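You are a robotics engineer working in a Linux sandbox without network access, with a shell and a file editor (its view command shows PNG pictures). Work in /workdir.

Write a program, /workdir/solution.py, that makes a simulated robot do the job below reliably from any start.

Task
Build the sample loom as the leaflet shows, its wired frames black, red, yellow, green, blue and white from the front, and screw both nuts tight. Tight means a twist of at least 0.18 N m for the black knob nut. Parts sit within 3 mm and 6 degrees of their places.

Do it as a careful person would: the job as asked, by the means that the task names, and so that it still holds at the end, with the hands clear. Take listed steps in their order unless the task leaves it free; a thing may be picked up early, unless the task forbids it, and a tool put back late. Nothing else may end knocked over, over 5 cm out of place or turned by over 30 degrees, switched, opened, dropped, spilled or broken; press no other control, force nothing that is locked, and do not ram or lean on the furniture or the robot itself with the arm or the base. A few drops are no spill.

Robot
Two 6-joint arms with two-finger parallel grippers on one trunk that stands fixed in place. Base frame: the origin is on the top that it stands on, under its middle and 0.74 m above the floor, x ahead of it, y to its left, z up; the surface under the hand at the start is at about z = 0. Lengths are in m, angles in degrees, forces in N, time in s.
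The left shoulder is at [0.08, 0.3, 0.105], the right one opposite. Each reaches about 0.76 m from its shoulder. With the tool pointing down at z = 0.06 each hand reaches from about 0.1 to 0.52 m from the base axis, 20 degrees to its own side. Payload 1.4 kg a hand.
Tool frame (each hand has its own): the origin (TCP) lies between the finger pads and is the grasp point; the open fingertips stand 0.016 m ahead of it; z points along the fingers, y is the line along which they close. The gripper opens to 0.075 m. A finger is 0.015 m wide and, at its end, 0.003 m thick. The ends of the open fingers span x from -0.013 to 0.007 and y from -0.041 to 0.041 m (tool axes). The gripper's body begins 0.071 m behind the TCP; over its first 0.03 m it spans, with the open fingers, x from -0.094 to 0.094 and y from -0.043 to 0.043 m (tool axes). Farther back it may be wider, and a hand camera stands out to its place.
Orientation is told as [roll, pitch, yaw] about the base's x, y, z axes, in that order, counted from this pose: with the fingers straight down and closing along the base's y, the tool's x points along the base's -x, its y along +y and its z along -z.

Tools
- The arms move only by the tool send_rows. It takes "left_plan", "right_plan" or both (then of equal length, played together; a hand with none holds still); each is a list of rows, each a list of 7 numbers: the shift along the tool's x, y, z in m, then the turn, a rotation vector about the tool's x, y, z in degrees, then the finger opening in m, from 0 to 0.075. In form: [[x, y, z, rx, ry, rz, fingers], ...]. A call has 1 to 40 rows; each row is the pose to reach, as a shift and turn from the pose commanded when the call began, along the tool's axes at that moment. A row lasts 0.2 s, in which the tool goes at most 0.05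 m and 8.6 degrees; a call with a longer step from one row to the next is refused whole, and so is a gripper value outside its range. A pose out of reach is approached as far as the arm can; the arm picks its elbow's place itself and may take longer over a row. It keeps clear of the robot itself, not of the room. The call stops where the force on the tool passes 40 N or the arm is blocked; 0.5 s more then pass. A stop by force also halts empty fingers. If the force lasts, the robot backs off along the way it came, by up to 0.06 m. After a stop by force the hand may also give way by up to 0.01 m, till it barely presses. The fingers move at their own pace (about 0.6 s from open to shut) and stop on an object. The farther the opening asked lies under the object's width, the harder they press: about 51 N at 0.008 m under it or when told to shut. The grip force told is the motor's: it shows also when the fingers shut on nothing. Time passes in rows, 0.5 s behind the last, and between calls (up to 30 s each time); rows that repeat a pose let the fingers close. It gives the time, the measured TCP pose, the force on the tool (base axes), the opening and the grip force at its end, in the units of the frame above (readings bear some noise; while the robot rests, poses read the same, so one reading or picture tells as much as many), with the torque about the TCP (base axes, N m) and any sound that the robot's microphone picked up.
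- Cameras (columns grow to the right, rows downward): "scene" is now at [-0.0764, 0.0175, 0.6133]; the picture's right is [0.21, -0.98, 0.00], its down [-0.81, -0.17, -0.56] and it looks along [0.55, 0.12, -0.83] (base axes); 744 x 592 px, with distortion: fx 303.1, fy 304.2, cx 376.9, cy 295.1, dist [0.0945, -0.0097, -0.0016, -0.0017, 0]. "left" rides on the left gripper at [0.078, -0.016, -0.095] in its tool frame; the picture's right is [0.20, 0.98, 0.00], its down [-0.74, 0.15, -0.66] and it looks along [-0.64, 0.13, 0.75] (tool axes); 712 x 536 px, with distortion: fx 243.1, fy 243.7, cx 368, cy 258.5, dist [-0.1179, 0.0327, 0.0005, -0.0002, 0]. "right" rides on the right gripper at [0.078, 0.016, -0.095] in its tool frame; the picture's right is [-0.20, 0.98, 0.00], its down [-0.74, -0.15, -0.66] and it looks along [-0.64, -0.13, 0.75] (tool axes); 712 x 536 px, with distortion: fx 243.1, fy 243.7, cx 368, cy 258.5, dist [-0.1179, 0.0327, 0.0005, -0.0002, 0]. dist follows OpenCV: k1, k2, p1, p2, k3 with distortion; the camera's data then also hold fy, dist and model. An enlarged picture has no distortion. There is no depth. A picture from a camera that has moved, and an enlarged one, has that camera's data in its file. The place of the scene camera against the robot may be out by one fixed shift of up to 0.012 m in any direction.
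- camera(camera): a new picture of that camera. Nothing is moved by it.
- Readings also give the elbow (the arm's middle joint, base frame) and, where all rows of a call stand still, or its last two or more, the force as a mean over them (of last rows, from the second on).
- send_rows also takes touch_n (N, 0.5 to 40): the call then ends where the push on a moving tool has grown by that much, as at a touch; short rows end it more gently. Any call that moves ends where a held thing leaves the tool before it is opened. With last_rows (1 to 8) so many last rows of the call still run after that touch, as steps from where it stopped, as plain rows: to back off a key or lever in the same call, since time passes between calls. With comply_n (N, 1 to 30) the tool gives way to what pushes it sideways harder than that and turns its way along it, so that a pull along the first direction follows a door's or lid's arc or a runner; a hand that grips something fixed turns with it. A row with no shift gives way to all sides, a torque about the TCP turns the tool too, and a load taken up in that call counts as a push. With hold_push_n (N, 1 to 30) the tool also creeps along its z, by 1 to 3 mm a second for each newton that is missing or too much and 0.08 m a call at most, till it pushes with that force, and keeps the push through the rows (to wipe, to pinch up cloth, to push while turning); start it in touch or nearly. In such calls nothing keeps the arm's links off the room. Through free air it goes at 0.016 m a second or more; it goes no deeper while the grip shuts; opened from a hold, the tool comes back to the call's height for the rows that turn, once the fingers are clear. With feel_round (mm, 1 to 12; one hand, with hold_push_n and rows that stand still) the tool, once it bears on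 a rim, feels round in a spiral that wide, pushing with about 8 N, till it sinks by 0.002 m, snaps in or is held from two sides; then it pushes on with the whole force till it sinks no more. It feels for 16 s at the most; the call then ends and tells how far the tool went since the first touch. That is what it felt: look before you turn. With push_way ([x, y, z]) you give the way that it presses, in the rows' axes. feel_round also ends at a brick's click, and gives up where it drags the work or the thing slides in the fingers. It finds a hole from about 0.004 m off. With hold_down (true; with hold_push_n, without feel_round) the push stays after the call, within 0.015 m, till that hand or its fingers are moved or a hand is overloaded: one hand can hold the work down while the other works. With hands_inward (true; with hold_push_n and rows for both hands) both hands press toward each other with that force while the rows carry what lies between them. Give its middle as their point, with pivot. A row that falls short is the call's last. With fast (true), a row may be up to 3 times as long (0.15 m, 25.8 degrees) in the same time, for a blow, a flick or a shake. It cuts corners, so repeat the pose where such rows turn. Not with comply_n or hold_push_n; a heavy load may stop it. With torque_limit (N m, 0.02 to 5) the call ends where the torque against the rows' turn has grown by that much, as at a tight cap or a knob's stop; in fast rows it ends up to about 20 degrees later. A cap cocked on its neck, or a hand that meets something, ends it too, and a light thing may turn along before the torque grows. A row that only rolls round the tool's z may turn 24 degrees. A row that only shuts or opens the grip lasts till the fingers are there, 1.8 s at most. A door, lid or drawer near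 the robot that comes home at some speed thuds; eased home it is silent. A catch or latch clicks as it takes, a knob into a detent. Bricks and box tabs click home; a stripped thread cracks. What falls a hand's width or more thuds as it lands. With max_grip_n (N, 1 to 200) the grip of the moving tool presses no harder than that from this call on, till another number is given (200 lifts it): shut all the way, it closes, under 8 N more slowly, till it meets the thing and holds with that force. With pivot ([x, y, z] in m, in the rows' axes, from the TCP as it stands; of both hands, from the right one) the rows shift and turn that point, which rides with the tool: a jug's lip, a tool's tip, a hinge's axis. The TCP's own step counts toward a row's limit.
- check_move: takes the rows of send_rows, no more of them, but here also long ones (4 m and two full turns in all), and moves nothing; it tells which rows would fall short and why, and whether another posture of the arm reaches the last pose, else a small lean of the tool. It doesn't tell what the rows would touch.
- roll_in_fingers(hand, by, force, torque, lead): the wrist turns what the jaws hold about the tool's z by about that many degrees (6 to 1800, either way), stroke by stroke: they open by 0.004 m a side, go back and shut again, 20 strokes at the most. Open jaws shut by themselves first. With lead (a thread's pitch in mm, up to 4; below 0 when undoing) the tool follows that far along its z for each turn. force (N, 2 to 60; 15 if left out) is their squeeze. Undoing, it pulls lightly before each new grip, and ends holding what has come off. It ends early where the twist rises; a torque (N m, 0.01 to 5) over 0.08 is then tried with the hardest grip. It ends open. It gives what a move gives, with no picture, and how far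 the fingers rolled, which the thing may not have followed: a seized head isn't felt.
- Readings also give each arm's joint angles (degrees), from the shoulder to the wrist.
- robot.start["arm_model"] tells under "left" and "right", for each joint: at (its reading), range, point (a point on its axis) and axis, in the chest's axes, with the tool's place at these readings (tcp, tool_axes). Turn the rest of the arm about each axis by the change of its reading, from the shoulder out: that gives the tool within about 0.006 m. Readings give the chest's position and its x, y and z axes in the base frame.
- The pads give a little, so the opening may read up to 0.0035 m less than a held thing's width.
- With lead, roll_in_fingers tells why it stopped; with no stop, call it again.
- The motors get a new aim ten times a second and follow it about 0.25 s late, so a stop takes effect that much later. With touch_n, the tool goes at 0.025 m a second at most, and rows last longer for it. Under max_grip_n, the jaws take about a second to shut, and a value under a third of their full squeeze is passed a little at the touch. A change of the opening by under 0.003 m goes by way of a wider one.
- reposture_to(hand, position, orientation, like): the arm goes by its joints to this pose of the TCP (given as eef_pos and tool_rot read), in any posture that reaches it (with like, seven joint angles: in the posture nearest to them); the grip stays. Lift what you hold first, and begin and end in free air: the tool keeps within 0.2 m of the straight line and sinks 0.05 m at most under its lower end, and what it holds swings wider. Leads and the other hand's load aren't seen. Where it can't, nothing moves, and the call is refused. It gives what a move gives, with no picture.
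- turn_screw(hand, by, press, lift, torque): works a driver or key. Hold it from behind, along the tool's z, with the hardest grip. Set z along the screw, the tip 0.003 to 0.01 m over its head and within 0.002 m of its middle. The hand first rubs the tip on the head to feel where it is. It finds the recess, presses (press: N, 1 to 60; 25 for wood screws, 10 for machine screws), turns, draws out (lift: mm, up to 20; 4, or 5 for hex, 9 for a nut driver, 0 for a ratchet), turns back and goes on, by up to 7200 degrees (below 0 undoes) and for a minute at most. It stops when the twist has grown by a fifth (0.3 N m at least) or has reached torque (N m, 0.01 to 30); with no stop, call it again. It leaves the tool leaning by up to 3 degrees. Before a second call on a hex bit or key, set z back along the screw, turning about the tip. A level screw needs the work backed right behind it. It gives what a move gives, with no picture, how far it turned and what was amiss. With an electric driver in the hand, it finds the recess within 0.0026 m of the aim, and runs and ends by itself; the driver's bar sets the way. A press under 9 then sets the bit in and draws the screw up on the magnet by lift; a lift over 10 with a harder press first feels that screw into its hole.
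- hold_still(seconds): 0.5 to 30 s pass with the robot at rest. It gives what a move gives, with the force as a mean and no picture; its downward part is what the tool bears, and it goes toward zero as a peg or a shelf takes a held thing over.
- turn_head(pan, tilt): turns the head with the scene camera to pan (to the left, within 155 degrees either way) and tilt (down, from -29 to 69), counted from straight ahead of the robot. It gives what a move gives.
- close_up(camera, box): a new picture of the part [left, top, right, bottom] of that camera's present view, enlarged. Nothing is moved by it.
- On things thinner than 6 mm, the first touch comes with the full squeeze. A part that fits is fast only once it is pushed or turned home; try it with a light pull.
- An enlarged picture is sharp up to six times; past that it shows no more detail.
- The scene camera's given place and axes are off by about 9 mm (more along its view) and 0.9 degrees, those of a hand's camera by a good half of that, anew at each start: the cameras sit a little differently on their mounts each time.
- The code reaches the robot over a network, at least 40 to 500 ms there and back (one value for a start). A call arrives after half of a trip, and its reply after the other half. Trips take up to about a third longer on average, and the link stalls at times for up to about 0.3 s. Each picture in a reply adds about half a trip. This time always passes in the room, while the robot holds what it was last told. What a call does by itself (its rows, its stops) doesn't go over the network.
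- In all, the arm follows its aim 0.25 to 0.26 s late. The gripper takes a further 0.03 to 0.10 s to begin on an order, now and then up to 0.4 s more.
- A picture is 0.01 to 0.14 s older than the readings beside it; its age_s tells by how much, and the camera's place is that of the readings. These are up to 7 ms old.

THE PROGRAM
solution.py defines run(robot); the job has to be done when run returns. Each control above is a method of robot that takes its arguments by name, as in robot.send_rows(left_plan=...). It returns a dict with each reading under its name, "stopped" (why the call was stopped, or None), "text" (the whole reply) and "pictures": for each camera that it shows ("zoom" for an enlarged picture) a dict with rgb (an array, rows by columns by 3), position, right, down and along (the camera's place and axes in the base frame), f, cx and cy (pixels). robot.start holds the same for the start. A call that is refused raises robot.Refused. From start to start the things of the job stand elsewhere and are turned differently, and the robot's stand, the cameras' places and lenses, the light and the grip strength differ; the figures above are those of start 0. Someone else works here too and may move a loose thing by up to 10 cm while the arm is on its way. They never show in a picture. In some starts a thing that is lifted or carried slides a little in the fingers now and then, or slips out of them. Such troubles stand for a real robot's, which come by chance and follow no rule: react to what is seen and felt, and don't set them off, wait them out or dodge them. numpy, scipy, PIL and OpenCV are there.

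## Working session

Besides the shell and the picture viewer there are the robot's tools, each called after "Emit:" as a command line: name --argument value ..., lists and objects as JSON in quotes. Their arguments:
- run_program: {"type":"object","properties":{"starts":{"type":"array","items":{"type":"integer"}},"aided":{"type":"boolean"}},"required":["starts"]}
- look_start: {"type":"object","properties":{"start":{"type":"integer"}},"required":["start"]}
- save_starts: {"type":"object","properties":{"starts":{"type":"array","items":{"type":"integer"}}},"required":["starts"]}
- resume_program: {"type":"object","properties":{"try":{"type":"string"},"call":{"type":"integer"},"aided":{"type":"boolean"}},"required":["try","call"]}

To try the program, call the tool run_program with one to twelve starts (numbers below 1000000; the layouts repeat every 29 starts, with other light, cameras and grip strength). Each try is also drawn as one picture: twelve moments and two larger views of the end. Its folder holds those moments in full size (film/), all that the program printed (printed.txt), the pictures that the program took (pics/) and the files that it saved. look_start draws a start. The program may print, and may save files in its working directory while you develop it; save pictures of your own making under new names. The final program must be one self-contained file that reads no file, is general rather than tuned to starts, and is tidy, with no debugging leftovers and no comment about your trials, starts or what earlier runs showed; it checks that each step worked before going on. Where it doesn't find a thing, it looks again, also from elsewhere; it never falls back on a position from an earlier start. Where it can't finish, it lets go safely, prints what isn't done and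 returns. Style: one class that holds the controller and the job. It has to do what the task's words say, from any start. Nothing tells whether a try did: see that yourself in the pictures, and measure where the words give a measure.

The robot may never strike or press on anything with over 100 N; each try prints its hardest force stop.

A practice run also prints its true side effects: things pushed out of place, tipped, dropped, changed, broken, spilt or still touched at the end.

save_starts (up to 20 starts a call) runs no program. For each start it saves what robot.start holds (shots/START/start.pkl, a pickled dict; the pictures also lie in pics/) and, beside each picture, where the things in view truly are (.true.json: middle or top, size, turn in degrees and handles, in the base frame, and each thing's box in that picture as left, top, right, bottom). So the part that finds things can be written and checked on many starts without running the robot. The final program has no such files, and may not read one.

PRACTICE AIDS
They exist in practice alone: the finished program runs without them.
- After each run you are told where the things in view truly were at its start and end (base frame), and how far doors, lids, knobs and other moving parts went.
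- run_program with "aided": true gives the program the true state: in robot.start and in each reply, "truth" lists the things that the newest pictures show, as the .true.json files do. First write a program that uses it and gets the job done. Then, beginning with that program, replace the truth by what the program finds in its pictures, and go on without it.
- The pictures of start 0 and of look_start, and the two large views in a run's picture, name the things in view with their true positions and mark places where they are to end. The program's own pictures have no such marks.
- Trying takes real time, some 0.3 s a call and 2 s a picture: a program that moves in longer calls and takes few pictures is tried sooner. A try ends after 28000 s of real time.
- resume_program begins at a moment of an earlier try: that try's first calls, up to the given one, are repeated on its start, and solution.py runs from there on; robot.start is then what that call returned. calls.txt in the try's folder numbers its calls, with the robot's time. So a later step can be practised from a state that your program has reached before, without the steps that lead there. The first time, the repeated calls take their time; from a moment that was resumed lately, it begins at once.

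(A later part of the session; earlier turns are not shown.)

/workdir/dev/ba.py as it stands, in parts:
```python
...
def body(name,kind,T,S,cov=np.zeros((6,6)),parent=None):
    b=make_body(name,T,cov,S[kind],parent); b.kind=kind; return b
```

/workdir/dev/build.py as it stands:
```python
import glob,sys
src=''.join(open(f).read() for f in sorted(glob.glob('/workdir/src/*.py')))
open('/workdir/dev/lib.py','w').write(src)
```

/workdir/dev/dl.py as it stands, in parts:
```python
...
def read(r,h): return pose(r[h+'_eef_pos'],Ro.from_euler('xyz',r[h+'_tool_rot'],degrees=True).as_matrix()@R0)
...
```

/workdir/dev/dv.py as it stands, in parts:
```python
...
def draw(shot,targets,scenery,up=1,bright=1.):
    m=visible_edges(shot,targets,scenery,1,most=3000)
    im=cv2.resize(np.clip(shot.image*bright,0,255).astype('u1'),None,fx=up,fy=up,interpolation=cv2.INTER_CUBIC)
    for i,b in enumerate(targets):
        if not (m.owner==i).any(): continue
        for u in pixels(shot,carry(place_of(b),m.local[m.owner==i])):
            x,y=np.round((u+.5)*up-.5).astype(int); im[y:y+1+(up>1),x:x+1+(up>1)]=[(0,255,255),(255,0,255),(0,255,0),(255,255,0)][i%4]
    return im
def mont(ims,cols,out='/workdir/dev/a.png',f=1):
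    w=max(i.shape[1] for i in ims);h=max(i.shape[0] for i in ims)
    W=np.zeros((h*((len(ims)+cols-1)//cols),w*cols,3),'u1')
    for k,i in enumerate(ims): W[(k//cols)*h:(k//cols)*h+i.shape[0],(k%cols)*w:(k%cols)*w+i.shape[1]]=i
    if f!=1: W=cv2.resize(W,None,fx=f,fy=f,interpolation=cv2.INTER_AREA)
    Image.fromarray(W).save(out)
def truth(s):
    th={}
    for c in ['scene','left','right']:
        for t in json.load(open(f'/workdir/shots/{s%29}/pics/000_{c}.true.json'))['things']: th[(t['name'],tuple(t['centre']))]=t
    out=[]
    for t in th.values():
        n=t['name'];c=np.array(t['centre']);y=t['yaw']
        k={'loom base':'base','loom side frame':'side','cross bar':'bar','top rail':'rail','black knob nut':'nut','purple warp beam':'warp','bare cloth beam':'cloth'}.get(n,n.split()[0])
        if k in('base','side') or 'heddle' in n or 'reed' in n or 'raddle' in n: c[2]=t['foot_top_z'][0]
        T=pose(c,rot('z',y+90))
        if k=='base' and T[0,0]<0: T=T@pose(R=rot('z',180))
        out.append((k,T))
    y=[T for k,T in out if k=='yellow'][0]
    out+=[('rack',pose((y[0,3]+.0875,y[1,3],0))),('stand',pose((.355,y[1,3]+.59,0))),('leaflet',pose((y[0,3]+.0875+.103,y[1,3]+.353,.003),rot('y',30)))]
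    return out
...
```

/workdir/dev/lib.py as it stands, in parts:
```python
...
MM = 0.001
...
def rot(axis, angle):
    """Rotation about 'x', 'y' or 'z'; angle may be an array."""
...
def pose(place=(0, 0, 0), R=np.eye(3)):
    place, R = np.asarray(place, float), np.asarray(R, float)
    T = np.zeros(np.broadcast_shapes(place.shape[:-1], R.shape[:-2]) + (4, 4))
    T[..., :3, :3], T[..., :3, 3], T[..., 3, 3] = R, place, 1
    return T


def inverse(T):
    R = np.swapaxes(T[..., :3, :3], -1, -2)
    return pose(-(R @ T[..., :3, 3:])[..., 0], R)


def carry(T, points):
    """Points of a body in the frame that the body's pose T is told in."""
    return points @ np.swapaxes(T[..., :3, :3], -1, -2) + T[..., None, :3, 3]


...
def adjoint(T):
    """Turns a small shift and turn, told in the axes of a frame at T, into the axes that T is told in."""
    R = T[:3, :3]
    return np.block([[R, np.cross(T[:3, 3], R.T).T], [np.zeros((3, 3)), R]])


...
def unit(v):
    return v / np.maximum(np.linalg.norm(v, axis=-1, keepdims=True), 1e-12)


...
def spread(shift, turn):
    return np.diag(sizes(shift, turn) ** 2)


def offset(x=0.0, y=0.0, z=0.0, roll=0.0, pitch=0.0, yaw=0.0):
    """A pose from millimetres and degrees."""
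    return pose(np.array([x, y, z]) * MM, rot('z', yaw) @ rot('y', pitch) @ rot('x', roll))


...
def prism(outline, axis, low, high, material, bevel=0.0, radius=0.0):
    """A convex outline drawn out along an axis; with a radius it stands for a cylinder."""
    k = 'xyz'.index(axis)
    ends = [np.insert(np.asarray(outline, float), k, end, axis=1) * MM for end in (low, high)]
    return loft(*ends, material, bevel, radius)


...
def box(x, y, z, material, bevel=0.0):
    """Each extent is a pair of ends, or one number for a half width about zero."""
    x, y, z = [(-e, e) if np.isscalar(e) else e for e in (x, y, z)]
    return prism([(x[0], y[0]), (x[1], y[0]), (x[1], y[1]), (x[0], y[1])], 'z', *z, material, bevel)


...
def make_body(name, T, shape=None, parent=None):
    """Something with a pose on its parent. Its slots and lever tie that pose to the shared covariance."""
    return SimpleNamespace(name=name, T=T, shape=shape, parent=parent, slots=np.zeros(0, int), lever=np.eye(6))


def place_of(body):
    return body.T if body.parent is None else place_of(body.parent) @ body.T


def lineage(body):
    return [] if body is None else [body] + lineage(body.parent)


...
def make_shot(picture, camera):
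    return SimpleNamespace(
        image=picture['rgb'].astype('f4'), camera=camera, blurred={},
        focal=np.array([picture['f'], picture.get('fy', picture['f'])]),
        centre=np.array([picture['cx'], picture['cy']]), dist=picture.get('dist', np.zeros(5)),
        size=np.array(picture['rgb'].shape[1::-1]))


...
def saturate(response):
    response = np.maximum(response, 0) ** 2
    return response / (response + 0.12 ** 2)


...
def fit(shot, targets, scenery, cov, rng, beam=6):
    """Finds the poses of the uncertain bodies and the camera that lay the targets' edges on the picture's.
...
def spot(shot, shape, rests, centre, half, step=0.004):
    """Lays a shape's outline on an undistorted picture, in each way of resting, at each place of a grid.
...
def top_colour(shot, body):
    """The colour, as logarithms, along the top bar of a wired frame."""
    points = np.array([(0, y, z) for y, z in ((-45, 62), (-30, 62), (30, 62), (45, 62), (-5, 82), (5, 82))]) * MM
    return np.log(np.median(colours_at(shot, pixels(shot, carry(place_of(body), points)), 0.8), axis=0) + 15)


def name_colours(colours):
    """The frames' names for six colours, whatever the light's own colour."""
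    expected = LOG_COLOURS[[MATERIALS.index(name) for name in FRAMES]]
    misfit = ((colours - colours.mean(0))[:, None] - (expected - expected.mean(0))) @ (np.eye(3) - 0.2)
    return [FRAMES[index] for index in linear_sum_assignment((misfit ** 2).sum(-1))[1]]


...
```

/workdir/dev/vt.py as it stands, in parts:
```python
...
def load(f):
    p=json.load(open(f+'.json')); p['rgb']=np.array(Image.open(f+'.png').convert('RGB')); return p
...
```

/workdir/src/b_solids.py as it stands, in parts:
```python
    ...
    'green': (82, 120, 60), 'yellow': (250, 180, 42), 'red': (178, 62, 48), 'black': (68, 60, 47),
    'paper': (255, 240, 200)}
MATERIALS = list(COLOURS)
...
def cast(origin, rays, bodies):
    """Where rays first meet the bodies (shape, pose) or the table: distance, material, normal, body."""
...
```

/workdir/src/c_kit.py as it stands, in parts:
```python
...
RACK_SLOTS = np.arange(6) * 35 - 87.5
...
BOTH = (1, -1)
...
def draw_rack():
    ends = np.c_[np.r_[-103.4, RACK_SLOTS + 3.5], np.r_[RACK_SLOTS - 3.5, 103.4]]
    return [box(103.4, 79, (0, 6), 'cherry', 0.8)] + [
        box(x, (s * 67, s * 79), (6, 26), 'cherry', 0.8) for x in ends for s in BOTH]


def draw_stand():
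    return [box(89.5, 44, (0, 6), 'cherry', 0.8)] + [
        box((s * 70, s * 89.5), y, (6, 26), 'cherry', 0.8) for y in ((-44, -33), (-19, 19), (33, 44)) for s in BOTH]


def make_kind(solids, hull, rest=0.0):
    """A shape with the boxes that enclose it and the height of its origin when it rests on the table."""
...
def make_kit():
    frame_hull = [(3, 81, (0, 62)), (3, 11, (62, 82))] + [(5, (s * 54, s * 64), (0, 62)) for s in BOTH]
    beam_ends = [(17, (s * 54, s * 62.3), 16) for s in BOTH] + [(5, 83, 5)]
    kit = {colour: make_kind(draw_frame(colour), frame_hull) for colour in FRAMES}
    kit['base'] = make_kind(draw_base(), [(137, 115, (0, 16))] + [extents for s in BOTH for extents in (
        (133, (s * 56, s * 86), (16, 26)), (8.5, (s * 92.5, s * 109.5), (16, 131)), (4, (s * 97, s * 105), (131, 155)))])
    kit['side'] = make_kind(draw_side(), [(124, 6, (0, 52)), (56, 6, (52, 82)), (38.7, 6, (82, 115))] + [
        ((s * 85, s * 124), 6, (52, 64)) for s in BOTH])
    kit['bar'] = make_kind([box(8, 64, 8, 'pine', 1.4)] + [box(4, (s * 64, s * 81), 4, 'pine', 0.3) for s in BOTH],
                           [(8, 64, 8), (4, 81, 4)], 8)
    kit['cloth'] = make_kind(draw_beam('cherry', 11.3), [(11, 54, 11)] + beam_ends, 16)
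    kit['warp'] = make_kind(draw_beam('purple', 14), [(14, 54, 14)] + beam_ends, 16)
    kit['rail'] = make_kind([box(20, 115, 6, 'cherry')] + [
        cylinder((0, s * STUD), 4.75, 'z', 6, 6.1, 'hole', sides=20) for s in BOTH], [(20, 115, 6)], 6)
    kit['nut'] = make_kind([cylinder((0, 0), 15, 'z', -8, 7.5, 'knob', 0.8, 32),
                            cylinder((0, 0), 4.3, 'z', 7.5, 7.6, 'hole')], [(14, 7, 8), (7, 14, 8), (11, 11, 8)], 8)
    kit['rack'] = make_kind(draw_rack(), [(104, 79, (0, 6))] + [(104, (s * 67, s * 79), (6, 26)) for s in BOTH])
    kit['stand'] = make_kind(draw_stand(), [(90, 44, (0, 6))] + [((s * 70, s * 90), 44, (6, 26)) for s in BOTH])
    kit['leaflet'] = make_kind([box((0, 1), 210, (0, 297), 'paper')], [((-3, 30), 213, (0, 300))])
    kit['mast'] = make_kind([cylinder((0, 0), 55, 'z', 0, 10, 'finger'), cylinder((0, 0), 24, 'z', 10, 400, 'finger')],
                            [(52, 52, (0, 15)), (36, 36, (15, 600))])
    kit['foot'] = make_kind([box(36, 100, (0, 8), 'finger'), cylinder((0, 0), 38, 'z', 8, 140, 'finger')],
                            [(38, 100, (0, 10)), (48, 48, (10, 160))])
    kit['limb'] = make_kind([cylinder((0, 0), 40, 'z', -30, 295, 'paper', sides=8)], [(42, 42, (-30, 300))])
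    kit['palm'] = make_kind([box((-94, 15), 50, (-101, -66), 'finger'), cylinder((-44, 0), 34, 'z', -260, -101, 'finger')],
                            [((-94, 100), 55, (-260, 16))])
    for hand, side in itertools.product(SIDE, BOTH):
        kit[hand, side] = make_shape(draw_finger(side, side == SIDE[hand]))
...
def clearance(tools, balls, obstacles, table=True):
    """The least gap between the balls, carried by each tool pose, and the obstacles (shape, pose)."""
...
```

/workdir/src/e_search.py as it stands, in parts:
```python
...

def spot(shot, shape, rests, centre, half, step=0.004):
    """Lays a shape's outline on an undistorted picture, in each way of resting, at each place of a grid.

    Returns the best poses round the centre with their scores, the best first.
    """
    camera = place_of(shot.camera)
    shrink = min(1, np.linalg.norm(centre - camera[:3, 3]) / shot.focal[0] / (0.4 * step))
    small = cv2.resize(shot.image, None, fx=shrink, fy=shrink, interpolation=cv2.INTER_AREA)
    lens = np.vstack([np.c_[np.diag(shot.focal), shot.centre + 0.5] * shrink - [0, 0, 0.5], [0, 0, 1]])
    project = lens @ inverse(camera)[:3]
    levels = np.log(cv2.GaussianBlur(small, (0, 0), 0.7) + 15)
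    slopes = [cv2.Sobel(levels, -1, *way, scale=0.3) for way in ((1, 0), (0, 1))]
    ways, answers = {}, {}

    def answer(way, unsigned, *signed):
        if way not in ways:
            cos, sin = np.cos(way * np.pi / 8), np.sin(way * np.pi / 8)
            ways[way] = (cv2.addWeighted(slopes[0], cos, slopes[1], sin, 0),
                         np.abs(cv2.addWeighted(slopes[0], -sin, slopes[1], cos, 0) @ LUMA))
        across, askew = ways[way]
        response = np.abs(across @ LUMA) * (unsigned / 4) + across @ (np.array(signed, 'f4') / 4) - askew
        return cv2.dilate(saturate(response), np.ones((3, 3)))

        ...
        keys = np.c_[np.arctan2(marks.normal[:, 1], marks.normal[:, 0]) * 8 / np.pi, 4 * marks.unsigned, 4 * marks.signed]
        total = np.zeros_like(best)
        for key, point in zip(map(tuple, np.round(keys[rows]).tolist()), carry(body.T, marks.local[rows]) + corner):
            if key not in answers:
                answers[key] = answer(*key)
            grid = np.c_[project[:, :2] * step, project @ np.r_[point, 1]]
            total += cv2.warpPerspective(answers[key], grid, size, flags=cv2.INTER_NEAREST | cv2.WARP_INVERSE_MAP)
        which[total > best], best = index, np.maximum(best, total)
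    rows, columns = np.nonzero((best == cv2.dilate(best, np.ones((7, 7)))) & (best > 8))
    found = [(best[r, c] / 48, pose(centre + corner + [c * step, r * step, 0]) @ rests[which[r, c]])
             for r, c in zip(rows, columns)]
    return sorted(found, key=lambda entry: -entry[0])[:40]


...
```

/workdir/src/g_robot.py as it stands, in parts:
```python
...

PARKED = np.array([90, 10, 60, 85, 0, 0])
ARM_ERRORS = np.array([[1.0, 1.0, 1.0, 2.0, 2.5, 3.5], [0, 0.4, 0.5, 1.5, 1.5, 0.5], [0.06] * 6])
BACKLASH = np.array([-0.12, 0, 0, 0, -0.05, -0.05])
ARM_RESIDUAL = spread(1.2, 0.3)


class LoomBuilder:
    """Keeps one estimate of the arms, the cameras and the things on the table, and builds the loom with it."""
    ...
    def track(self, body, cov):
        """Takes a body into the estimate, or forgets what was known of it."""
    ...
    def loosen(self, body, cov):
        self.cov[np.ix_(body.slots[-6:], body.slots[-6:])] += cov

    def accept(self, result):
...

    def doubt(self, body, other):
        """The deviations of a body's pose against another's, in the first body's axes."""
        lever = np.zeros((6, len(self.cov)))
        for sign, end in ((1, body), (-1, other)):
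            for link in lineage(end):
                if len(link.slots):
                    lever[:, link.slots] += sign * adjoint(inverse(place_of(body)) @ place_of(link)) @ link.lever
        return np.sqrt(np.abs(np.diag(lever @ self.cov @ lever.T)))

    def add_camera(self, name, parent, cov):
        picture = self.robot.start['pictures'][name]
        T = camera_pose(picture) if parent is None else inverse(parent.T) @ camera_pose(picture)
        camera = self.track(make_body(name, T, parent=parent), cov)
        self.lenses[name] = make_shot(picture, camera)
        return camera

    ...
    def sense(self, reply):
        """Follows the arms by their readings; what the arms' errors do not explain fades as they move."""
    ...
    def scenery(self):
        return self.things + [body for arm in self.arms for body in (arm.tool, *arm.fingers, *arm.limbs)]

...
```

```bash
cd /workdir; python - <<'E'
p='src/g_robot.py';s=open(p).read()
a=s.index('    def doubt(');b=s.index('    def add_camera')
s=s[:a]+'''    def motion(self, body, T):
        """How a frame at T that rides on the body moves, in its own axes, with each figure of the estimate."""
        lever = np.zeros((6, len(self.cov)))
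        for link in lineage(body):
            if len(link.slots):
                lever[:, link.slots] += adjoint(inverse(T) @ place_of(link)) @ link.lever
        return lever

    def doubt(self, body, other, T):
        """The deviations of a frame at T on one body against another body."""
        lever = self.motion(body, T) - self.motion(other, T)
        return np.sqrt(np.abs(np.diag(lever @ self.cov @ lever.T)))

    def put(self, body, T, cov, parent=None):
        body.T, body.parent = T if parent is None else inverse(place_of(parent)) @ T, parent
        self.track(body, cov)

    def put_as_seen(self, body, T, camera):
        """Sets a thing on the table where a camera shows it, and as wrong as that camera is."""
        self.put(body, T, np.zeros((6, 6)))
        sight = carry(inverse(T), place_of(camera)[None, :3, 3])[0]
        lever = np.diag([1.0, 1, 0, 0, 0, 1])
        lever[:2, 2] = -sight[:2] / sight[2]
        lever = lever @ self.motion(camera, T)
        self.cov[body.slots] = lever @ self.cov
        self.cov[:, body.slots] = self.cov @ lever.T
        self.loosen(body, spread([4, 4, RAISED.get(body.name, 0.2)], [0.15, 0.15, 2.5]))

'''+s[b:]
s=s.replace("ARM_RESIDUAL = spread(1.2, 0.3)\n","""ARM_RESIDUAL = spread(1.2, 0.3)
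RAISED = {'side': 3.0, 'leaflet': 3.0}
TURNS = {'base': 30, 'rack': 12, 'stand': 12, 'leaflet': 9, 'nut': 0}
""")
s+='''
    def find(self, body, views, enough=0.4):
        """Searches pictures, each with its centre and half size on the table, for a thing that rests there."""
        turn = TURNS.get(body.name, 90)
        rests = [offset(z=body.shape.rest / MM, yaw=yaw) for yaw in np.arange(-turn, turn + 1, 3)]
        found = [(score, T, shot) for shot, *area in views for score, T in spot(shot, body.shape, rests, *area)]
        others = [b for b in self.scenery() if b is not body]
        taken = [(b.shape, place_of(b)) for b in self.things if b is not body and b.name != 'stand']
        found = [entry for entry in sorted(found, key=lambda entry: -entry[0])
                 if clearance(entry[1][None], body.shape.balls, taken, False)[0] > -2.5 * MM]
        before, best = (body.T, body.parent, self.cov.copy()), None
        for score, T, shot in found[:4]:
            if best is not None and score < 0.8 * found[0][0]:
                break
            self.put_as_seen(body, T, shot.camera)
            result = fit(shot, [body], others + [body], self.cov, self.rng, 2)
            if result is not None and result.count >= 20 and result.score > (best[1].score if best else enough):
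                best = T, result
        if best is None:
            body.T, body.parent, self.cov = before
            return False
        body.T = best[0]
        self.accept(best[1])
        return True
'''
open(p,'w').write(s)
p='src/c_kit.py';s=open(p).read()
s=s.replace("""    kit['leaflet'] = make_kind([box((0, 1), 210, (0, 297), 'paper')], [((-3, 30), 213, (0, 300))])
""","""    kit['leaflet'] = make_kind([prism([(0, 3), (1, 3), (149.5, 260), (148.5, 260)], 'y', -210, 210, 'paper')],
                               [((x, 150), 212, (0, (x + 15) * 1.75)) for x in range(0, 150, 15)])
""")
s=s.replace("""for s in BOTH])
    kit['bar']""","""for s in BOTH], 3)
    kit['bar']""")
open(p,'w').write(s)
p='dev/dv.py';s=open(p).read()
s=s.replace("y[1,3]+.353,.003),rot('y',30))","y[1,3]+.353,0))")
open(p,'w').write(s)
E
python dev/build.py; cat > dev/s1.py <<'E'
from dv import *
import glob
class R: pass
ims=[]
for f in sorted(glob.glob('/workdir/runs/011_*/out.pkl')):
    s=int(f.split('start')[1].split('/')[0])
    if len(sys.argv)>1 and str(s) not in sys.argv[1:]: continue
    o=pickle.load(open(f,'rb'));r=R();r.start=o['start'];b=LoomBuilder(r);th=truth(s)
    b.sense(o['views'][0][1])
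    views=[(make_shot(v[2]['pictures']['zoom'],b.head),np.array([.36,y,0]),(.33,.2)) for v,y in zip(o['views'][1:4],(-.2,.17,.54))]
    log=[];f0=lib.fit
    def fit2(shot,t,*a):
        r=f0(shot,t,*a);log.append((t[0].T.copy(),r.score if r else -1));return r
    lib.fit=fit2;line=f'{s}:';t0=time.time()
    for n in 'base rack leaflet side side stand rail warp cloth bar bar nut nut'.split():
        x=make_body(n,pose(),b.kit[n]);b.track(x,np.zeros((6,6)));log.clear();ok=b.find(x,views)
        def err(T): return min(np.linalg.norm((T-X)[:2,3]) for k,X in th if k==n)*1000
        if ok: b.things.append(x)
        if ok and n=='rack':
            b.things+=[make_body('white',offset(x=d,z=6),b.kit['white'],x) for d in RACK_SLOTS]
            sh=min(views,key=lambda v:abs(v[1][1]-x.T[1,3]))[0]
            for y,nm in zip(b.things[-6:],name_colours(np.array([top_colour(sh,y) for y in b.things[-6:]]))): y.name=nm;y.shape=b.kit[nm]
            line+=' '+''.join(y.name[0] for y in b.things[-6:])
        good=[sc for T,sc in log if err(T)<30];bad=[sc for T,sc in log if err(T)>=30]
        line+=f' {n[:4]} '+(f'{err(x.T):.0f}' if ok else 'NONE')+f'({max(good+[0]):.2f}/{max(bad+[0]):.2f})'
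    lib.fit=f0
    print(line,f'{time.time()-t0:.0f}s',flush=True)
    ims+=[draw(v[0],b.things[3:],b.scenery()) for v in views[::-1]]
mont(ims[:6],3)
E
cd dev; python s1.py 30 42
```

```text
30: base 9(0.71/0.00) rack NONE(0.00/0.36) leaf 10(0.93/0.00) side 12(0.75/0.34) side 13(0.61/0.28) stan NONE(0.00/0.34) rail 551(0.00/0.42) warp 10(0.67/0.41) clot 10(0.58/0.32) bar 10(0.79/0.46) bar 470(0.00/0.46) nut 8(0.76/0.00) nut 10(0.65/0.00) 14s
42: base 10(0.67/0.21) rack NONE(0.30/0.32) leaf 10(0.92/0.00) side 8(0.72/0.00) side 9(0.63/0.21) stan NONE(0.00/0.34) rail 10(0.75/0.41) warp 13(0.64/0.37) clot NONE(0.00/0.32) bar 9(0.75/0.45) bar 9(0.72/0.47) nut 10(0.75/0.46) nut 11(0.70/0.47) 14s
```

View /workdir/dev/a.png

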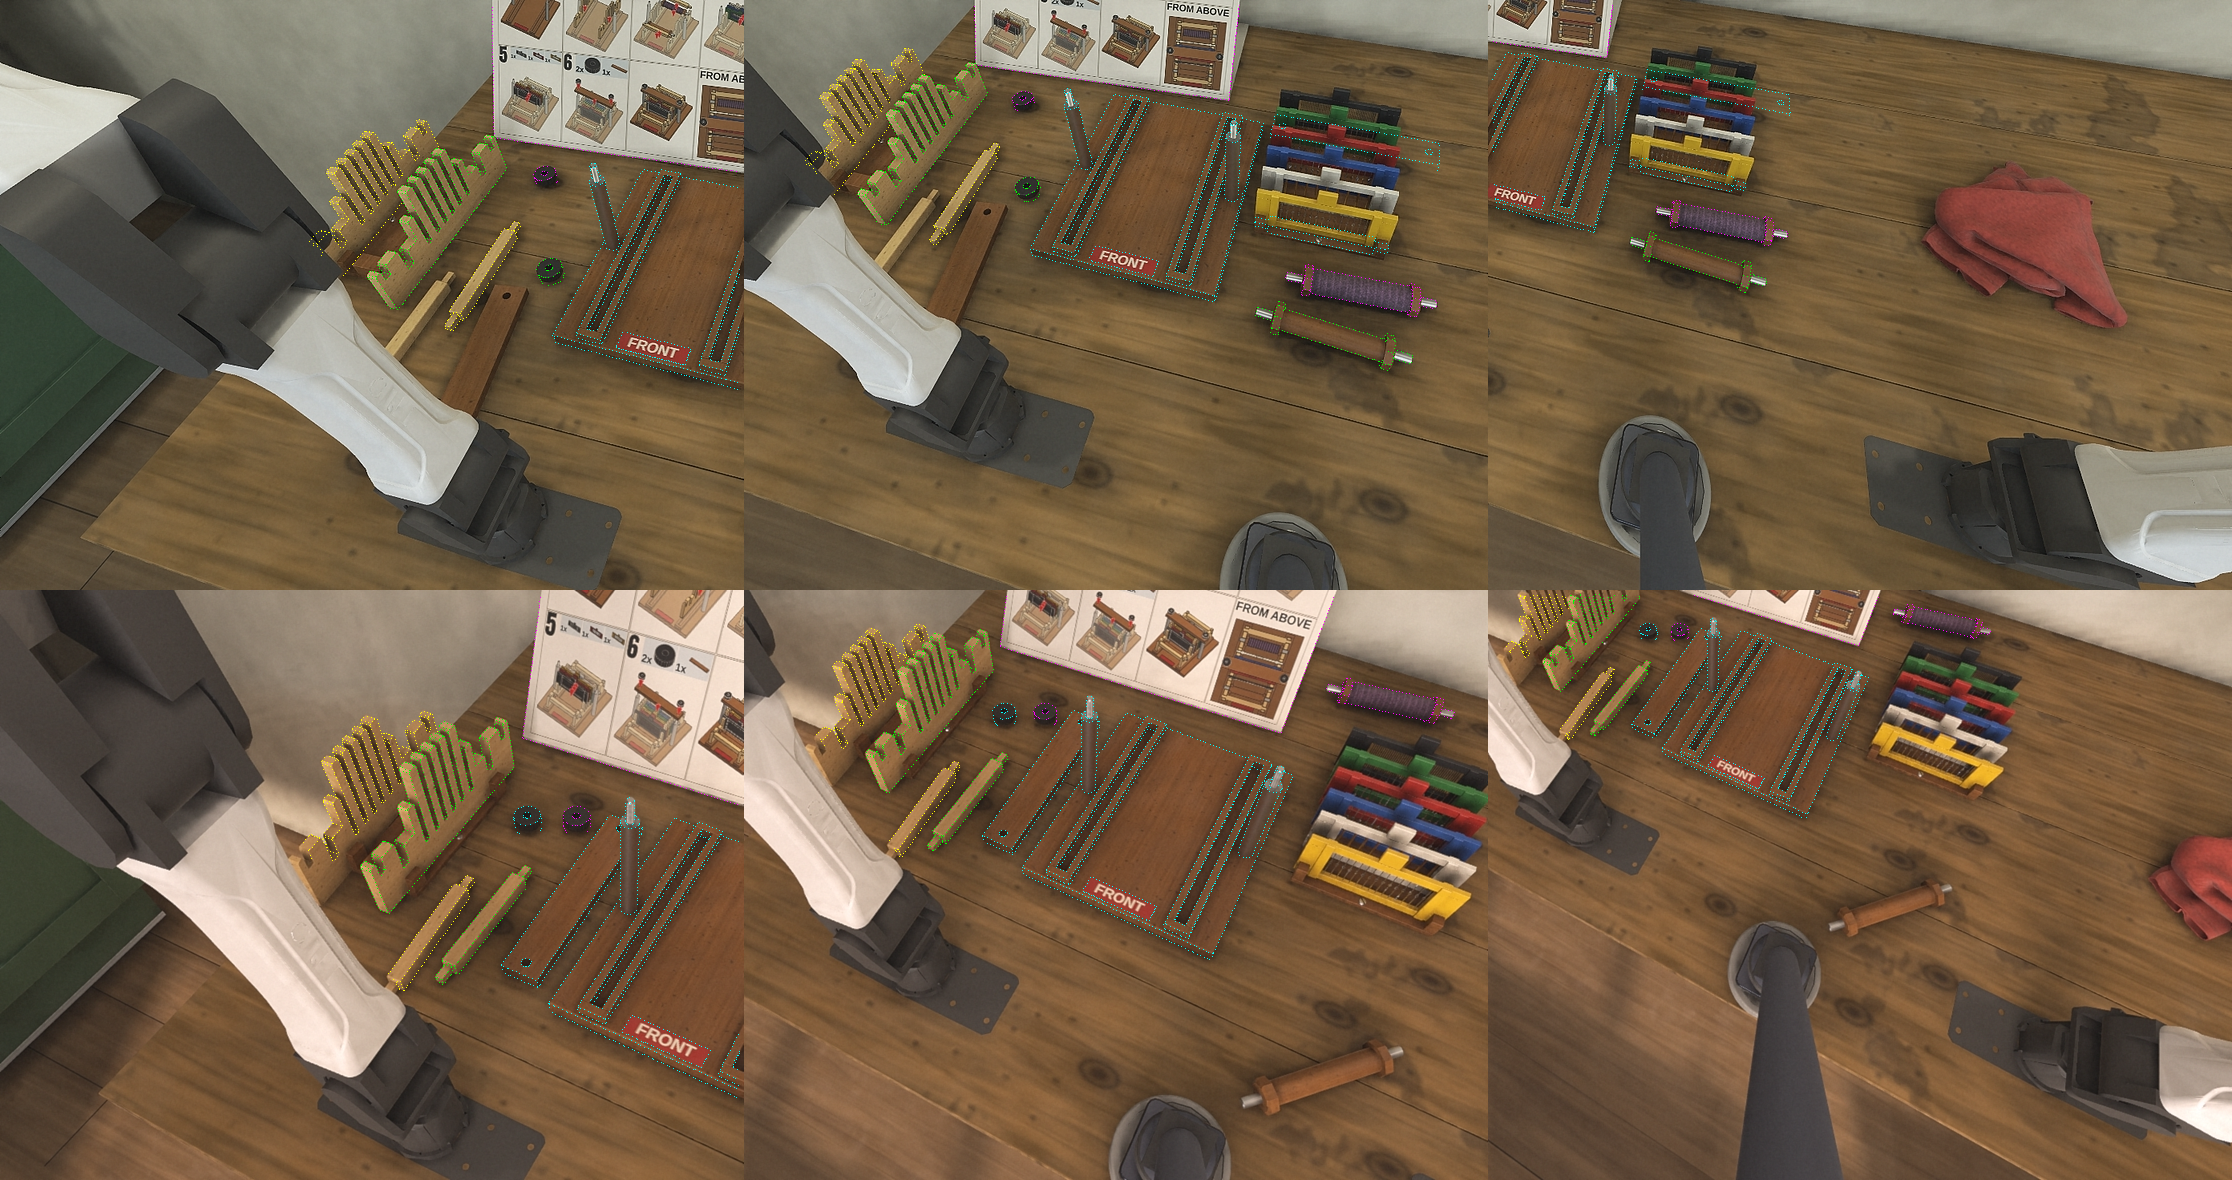

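View /workdir/runs/011_start45/film.png

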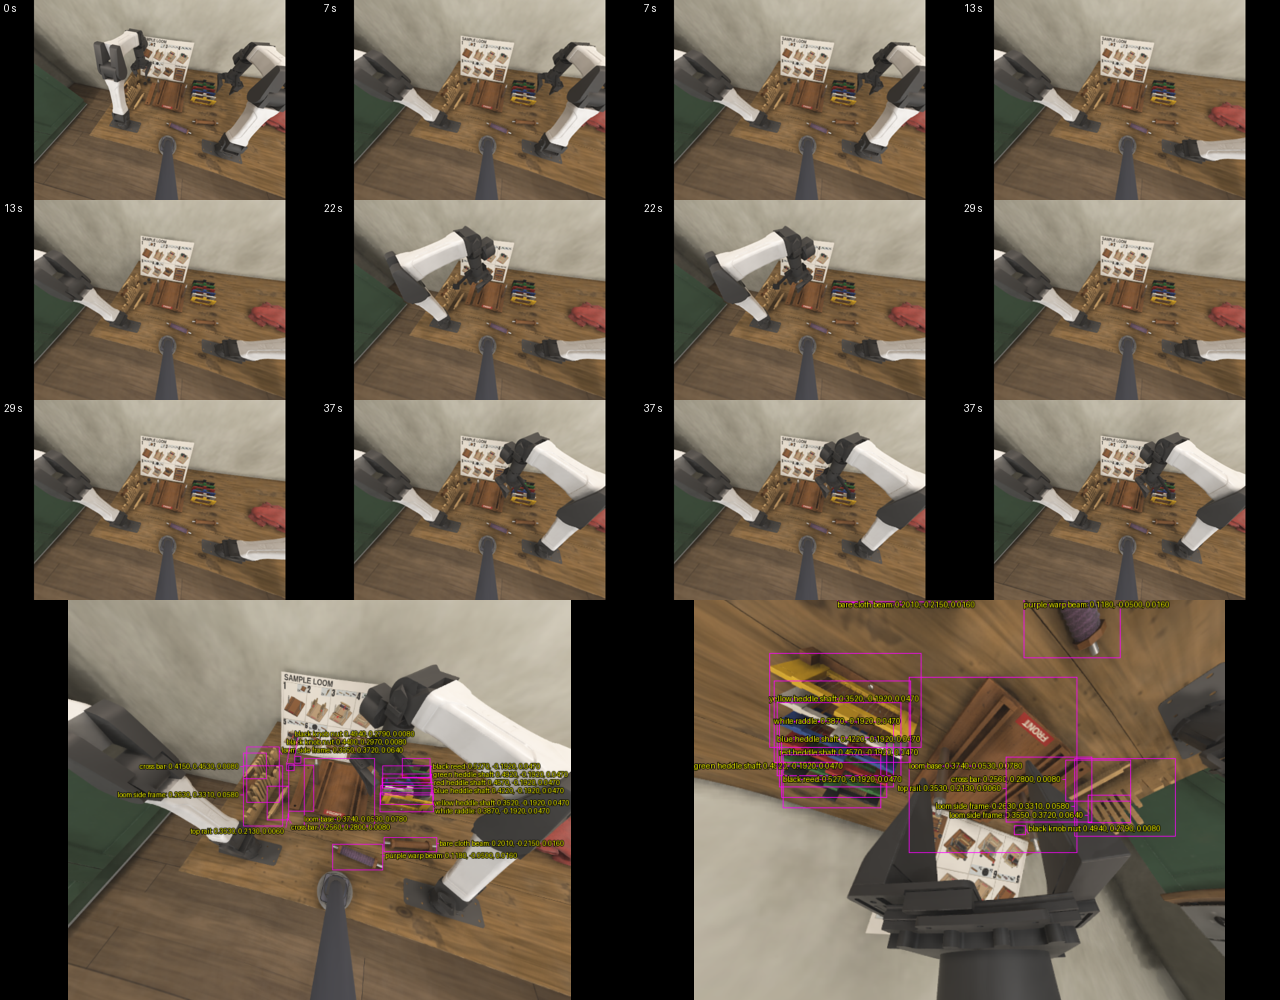

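```bash
cd /workdir/dev; python - <<'E'
from dv import *
ims=[np.array(Image.open(f'/workdir/shots/{s}/pics/000_scene.png').convert('RGB')) for s in (3,0,24)]
mont(ims,3)
E
```

```text
(no output)
```

View /workdir/dev/a.png

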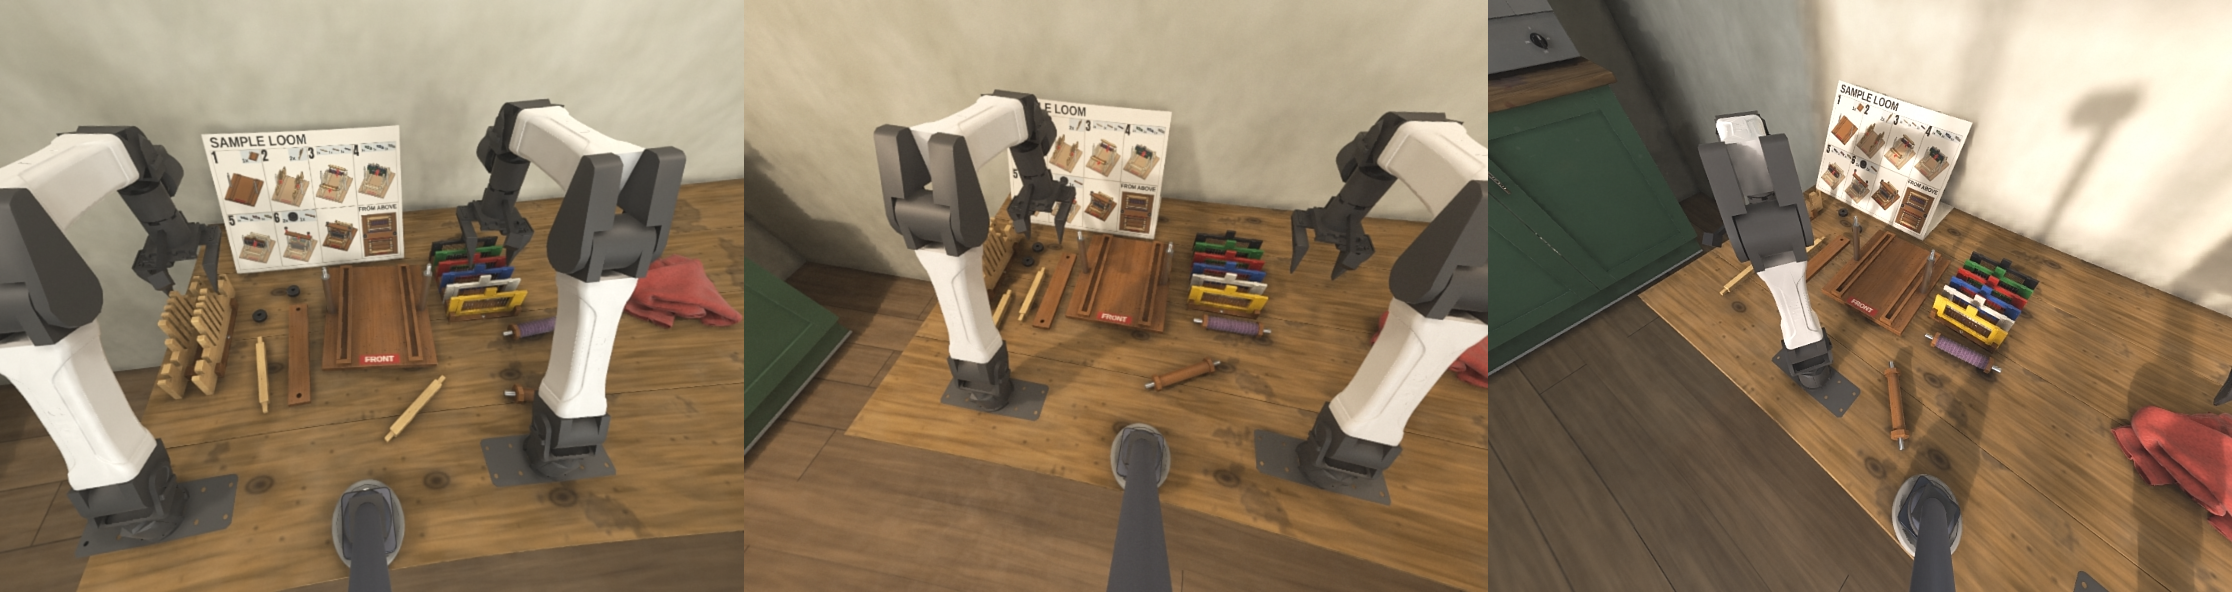

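```bash
cd /workdir; python - <<'E'
p='src/e_search.py';s=open(p).read()
s=s.replace('''def spot(shot, shape, rests, centre, half, step=0.004):''','''def open_view(shot, scenery):
    """A coarse mask of where a picture shows none of the scenery."""
    camera = place_of(shot.camera)
    grid = np.stack(np.meshgrid(*[(np.arange(n) + 0.5) / n * size for n, size in zip((124, 98), shot.size)]), -1)
    rays = unit(np.c_[(grid.reshape(-1, 2) - shot.centre) / shot.focal, np.ones(grid.size // 2)]) @ camera[:3, :3].T
    met = cast(camera[:3, 3], rays, [(body.shape, place_of(body)) for body in scenery])[3]
    return ((met < 0) & (rays[:, 2] < 0)).reshape(grid.shape[:2]).astype('f4')


def spot(shot, shape, rests, scenery, centre, half, step=0.004):''')
s=s.replace('''    ways, answers = {}, {}
''','''    mask, ways, answers = cv2.resize(open_view(shot, scenery), small.shape[1::-1]), {}, {}
''')
s=s.replace("return cv2.dilate(saturate(response), np.ones((3, 3)))","return (cv2.dilate(saturate(response), np.ones((3, 3))) - 0.15) * mask")
s=s.replace("(best > 8)","(best > 4)")
open(p,'w').write(s)
p='src/g_robot.py';s=open(p).read()
s=s.replace('''        found = [(score, T, shot) for shot, *area in views for score, T in spot(shot, body.shape, rests, *area)]
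        others = [b for b in self.scenery() if b is not body]
''','''        others = [b for b in self.scenery() if b is not body]
        found = [(score, T, shot) for shot, *area in views for score, T in spot(shot, body.shape, rests, others, *area)]
''').replace("PARKED = np.array([90, 10, 60, 85, 0, 0])","PARKED = np.array([112, 20, 55, 82, 0, 0])")
s=s.replace("'rack': 12,","'full rack': 12,")
open(p,'w').write(s)
p='src/c_kit.py';s=open(p).read()
s=s.replace('''def draw_stand():''','''def draw_full_rack():
    solids = draw_rack()
    for x in RACK_SLOTS:
        solids += [box((x - 3, x + 3), y, z, 'any', 0.6) for y, z in (
            (54, (6, 16)), (54, (58, 68)), (11, (68, 88)), ((-81, -54), (6, 68)), ((54, 81), (6, 68)))]
    return solids


def draw_stand():''')
s=s.replace('''    kit['stand'] =''','''    kit['full rack'] = make_kind(draw_full_rack(), [(104, 81, (0, 68))])
    kit['stand'] =''')
open(p,'w').write(s)
p='src/b_solids.py';s=open(p).read()
s=s.replace("'paper': (255, 240, 200)}","'paper': (255, 240, 200), 'any': (141, 101, 56)}")
open(p,'w').write(s)
p='dev/s1.py';s=open(p).read()
s=s.replace("'base rack leaflet side side stand rail warp cloth bar bar nut nut'.split()","['base','leaflet','full rack']+'side side stand warp cloth rail bar bar nut nut'.split()").replace("if k==n)","if k==n.split()[-1])").replace("n=='rack':","n=='full rack':\n            x.shape=b.kit['rack']")
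s=s.replace("mont(ims[:6],3)","mont(ims[:6],3,f=.8)")
open(p,'w').write(s)
E
python dev/build.py; cd dev; (python s1.py 30 32 35 37 41 > /tmp/o1 &  python s1.py 42 45 47 51 53 > /tmp/o2; wait); cat /tmp/o1 /tmp/o2
```

```text
30: base 9(0.71/0.00) leaf 10(0.93/0.00) ywbrgb full 7(0.74/0.46) side 12(0.74/0.26) side 13(0.62/0.20) stan NONE(0.00/0.26) warp 10(0.67/0.00) clot 10(0.58/0.00) rail 46(0.00/0.56) bar 10(0.79/0.00) bar 11(0.84/0.37) nut 8(0.75/0.00) nut 10(0.65/0.00) 19s
32: base 2(0.75/0.00) leaf 2(0.92/0.00) ywbrgb full 3(0.65/0.42) side 3(0.72/0.00) side 3(0.70/0.00) stan NONE(0.00/0.19) warp 4(0.65/0.00) clot 4(0.52/0.23) rail 4(0.73/0.00) bar 4(0.78/0.00) bar 4(0.72/0.00) nut 5(0.71/0.00) nut 4(0.68/0.00) 20s
35: base 23(0.71/0.00) leaf 22(0.90/0.00) ywbrgb full 21(0.58/0.52) side 24(0.69/0.00) side 25(0.56/0.31) stan NONE(0.00/0.34) warp 20(0.72/0.00) clot 17(0.60/0.30) rail 20(0.68/0.00) bar 20(0.78/0.00) bar 18(0.74/0.51) nut 22(0.74/0.00) nut 22(0.65/0.00) 26s
37: base 2(0.70/0.00) leaf 62(0.00/0.91) ywbrgb full 2(0.63/0.00) side 3(0.70/0.00) side 5(0.66/0.00) stan NONE(0.00/0.19) warp 0(0.70/0.00) clot 1(0.67/0.00) rail 2(0.80/0.00) bar 2(0.73/0.00) bar 3(0.72/0.00) nut 3(0.78/0.00) nut 3(0.69/0.00) 26s
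41: base 3(0.74/0.00) leaf 7(0.92/0.00) ywbrgb full 2(0.66/0.49) side 7(0.72/0.00) side 7(0.63/0.00) stan NONE(0.00/0.19) warp 5(0.68/0.00) clot NONE(0.00/0.26) rail 6(0.78/0.00) bar 6(0.75/0.00) bar 6(0.73/0.00) nut 5(0.72/0.00) nut 6(0.70/0.00) 25s
42: base 10(0.67/0.00) leaf 10(0.92/0.00) ywbrgb full 11(0.54/0.45) side 8(0.72/0.00) side NONE(0.00/0.21) stan NONE(0.00/0.18) warp 14(0.64/0.00) clot NONE(0.00/0.30) rail 10(0.75/0.00) bar 9(0.75/0.00) bar 9(0.72/0.34) nut 10(0.75/0.00) nut 11(0.70/0.00) 19s
45: base 8(0.74/0.00) leaf 18(0.93/0.00) ywbrgb full 9(0.66/0.00) side 9(0.69/0.00) side 10(0.70/0.00) stan NONE(0.00/0.19) warp 180(0.00/0.43) clot NONE(0.00/0.32) rail 9(0.76/0.00) bar 8(0.74/0.00) bar 10(0.65/0.00) nut 10(0.75/0.00) nut 9(0.68/0.00) 20s
47: base 11(0.77/0.00) leaf 7(0.89/0.00) ywbrgb full 15(0.69/0.52) side 12(0.70/0.00) side 12(0.68/0.00) stan 11(0.52/0.24) warp 14(0.69/0.00) clot 12(0.58/0.00) rail 12(0.82/0.00) bar 11(0.81/0.00) bar 11(0.77/0.00) nut 13(0.69/0.00) nut 13(0.61/0.00) 24s
51: base 18(0.73/0.00) leaf 21(0.88/0.00) ywbrgb full 15(0.66/0.00) side 19(0.72/0.00) side 19(0.67/0.00) stan NONE(0.00/0.21) warp 14(0.59/0.52) clot 15(0.65/0.00) rail 18(0.72/0.00) bar 18(0.82/0.00) bar 18(0.76/0.00) nut 18(0.71/0.00) nut 18(0.64/0.00) 26s
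53: base 13(0.68/0.00) leaf 101(0.00/0.91) ywbrgb full 13(0.67/0.49) side 14(0.63/0.26) side NONE(0.00/0.17) stan NONE(0.00/0.24) warp 13(0.70/0.00) clot 14(0.50/0.24) rail 13(0.78/0.52) bar 13(0.85/0.00) bar 9(0.66/0.30) nut 13(0.72/0.00) nut NONE(0.47/0.34) 28s
```

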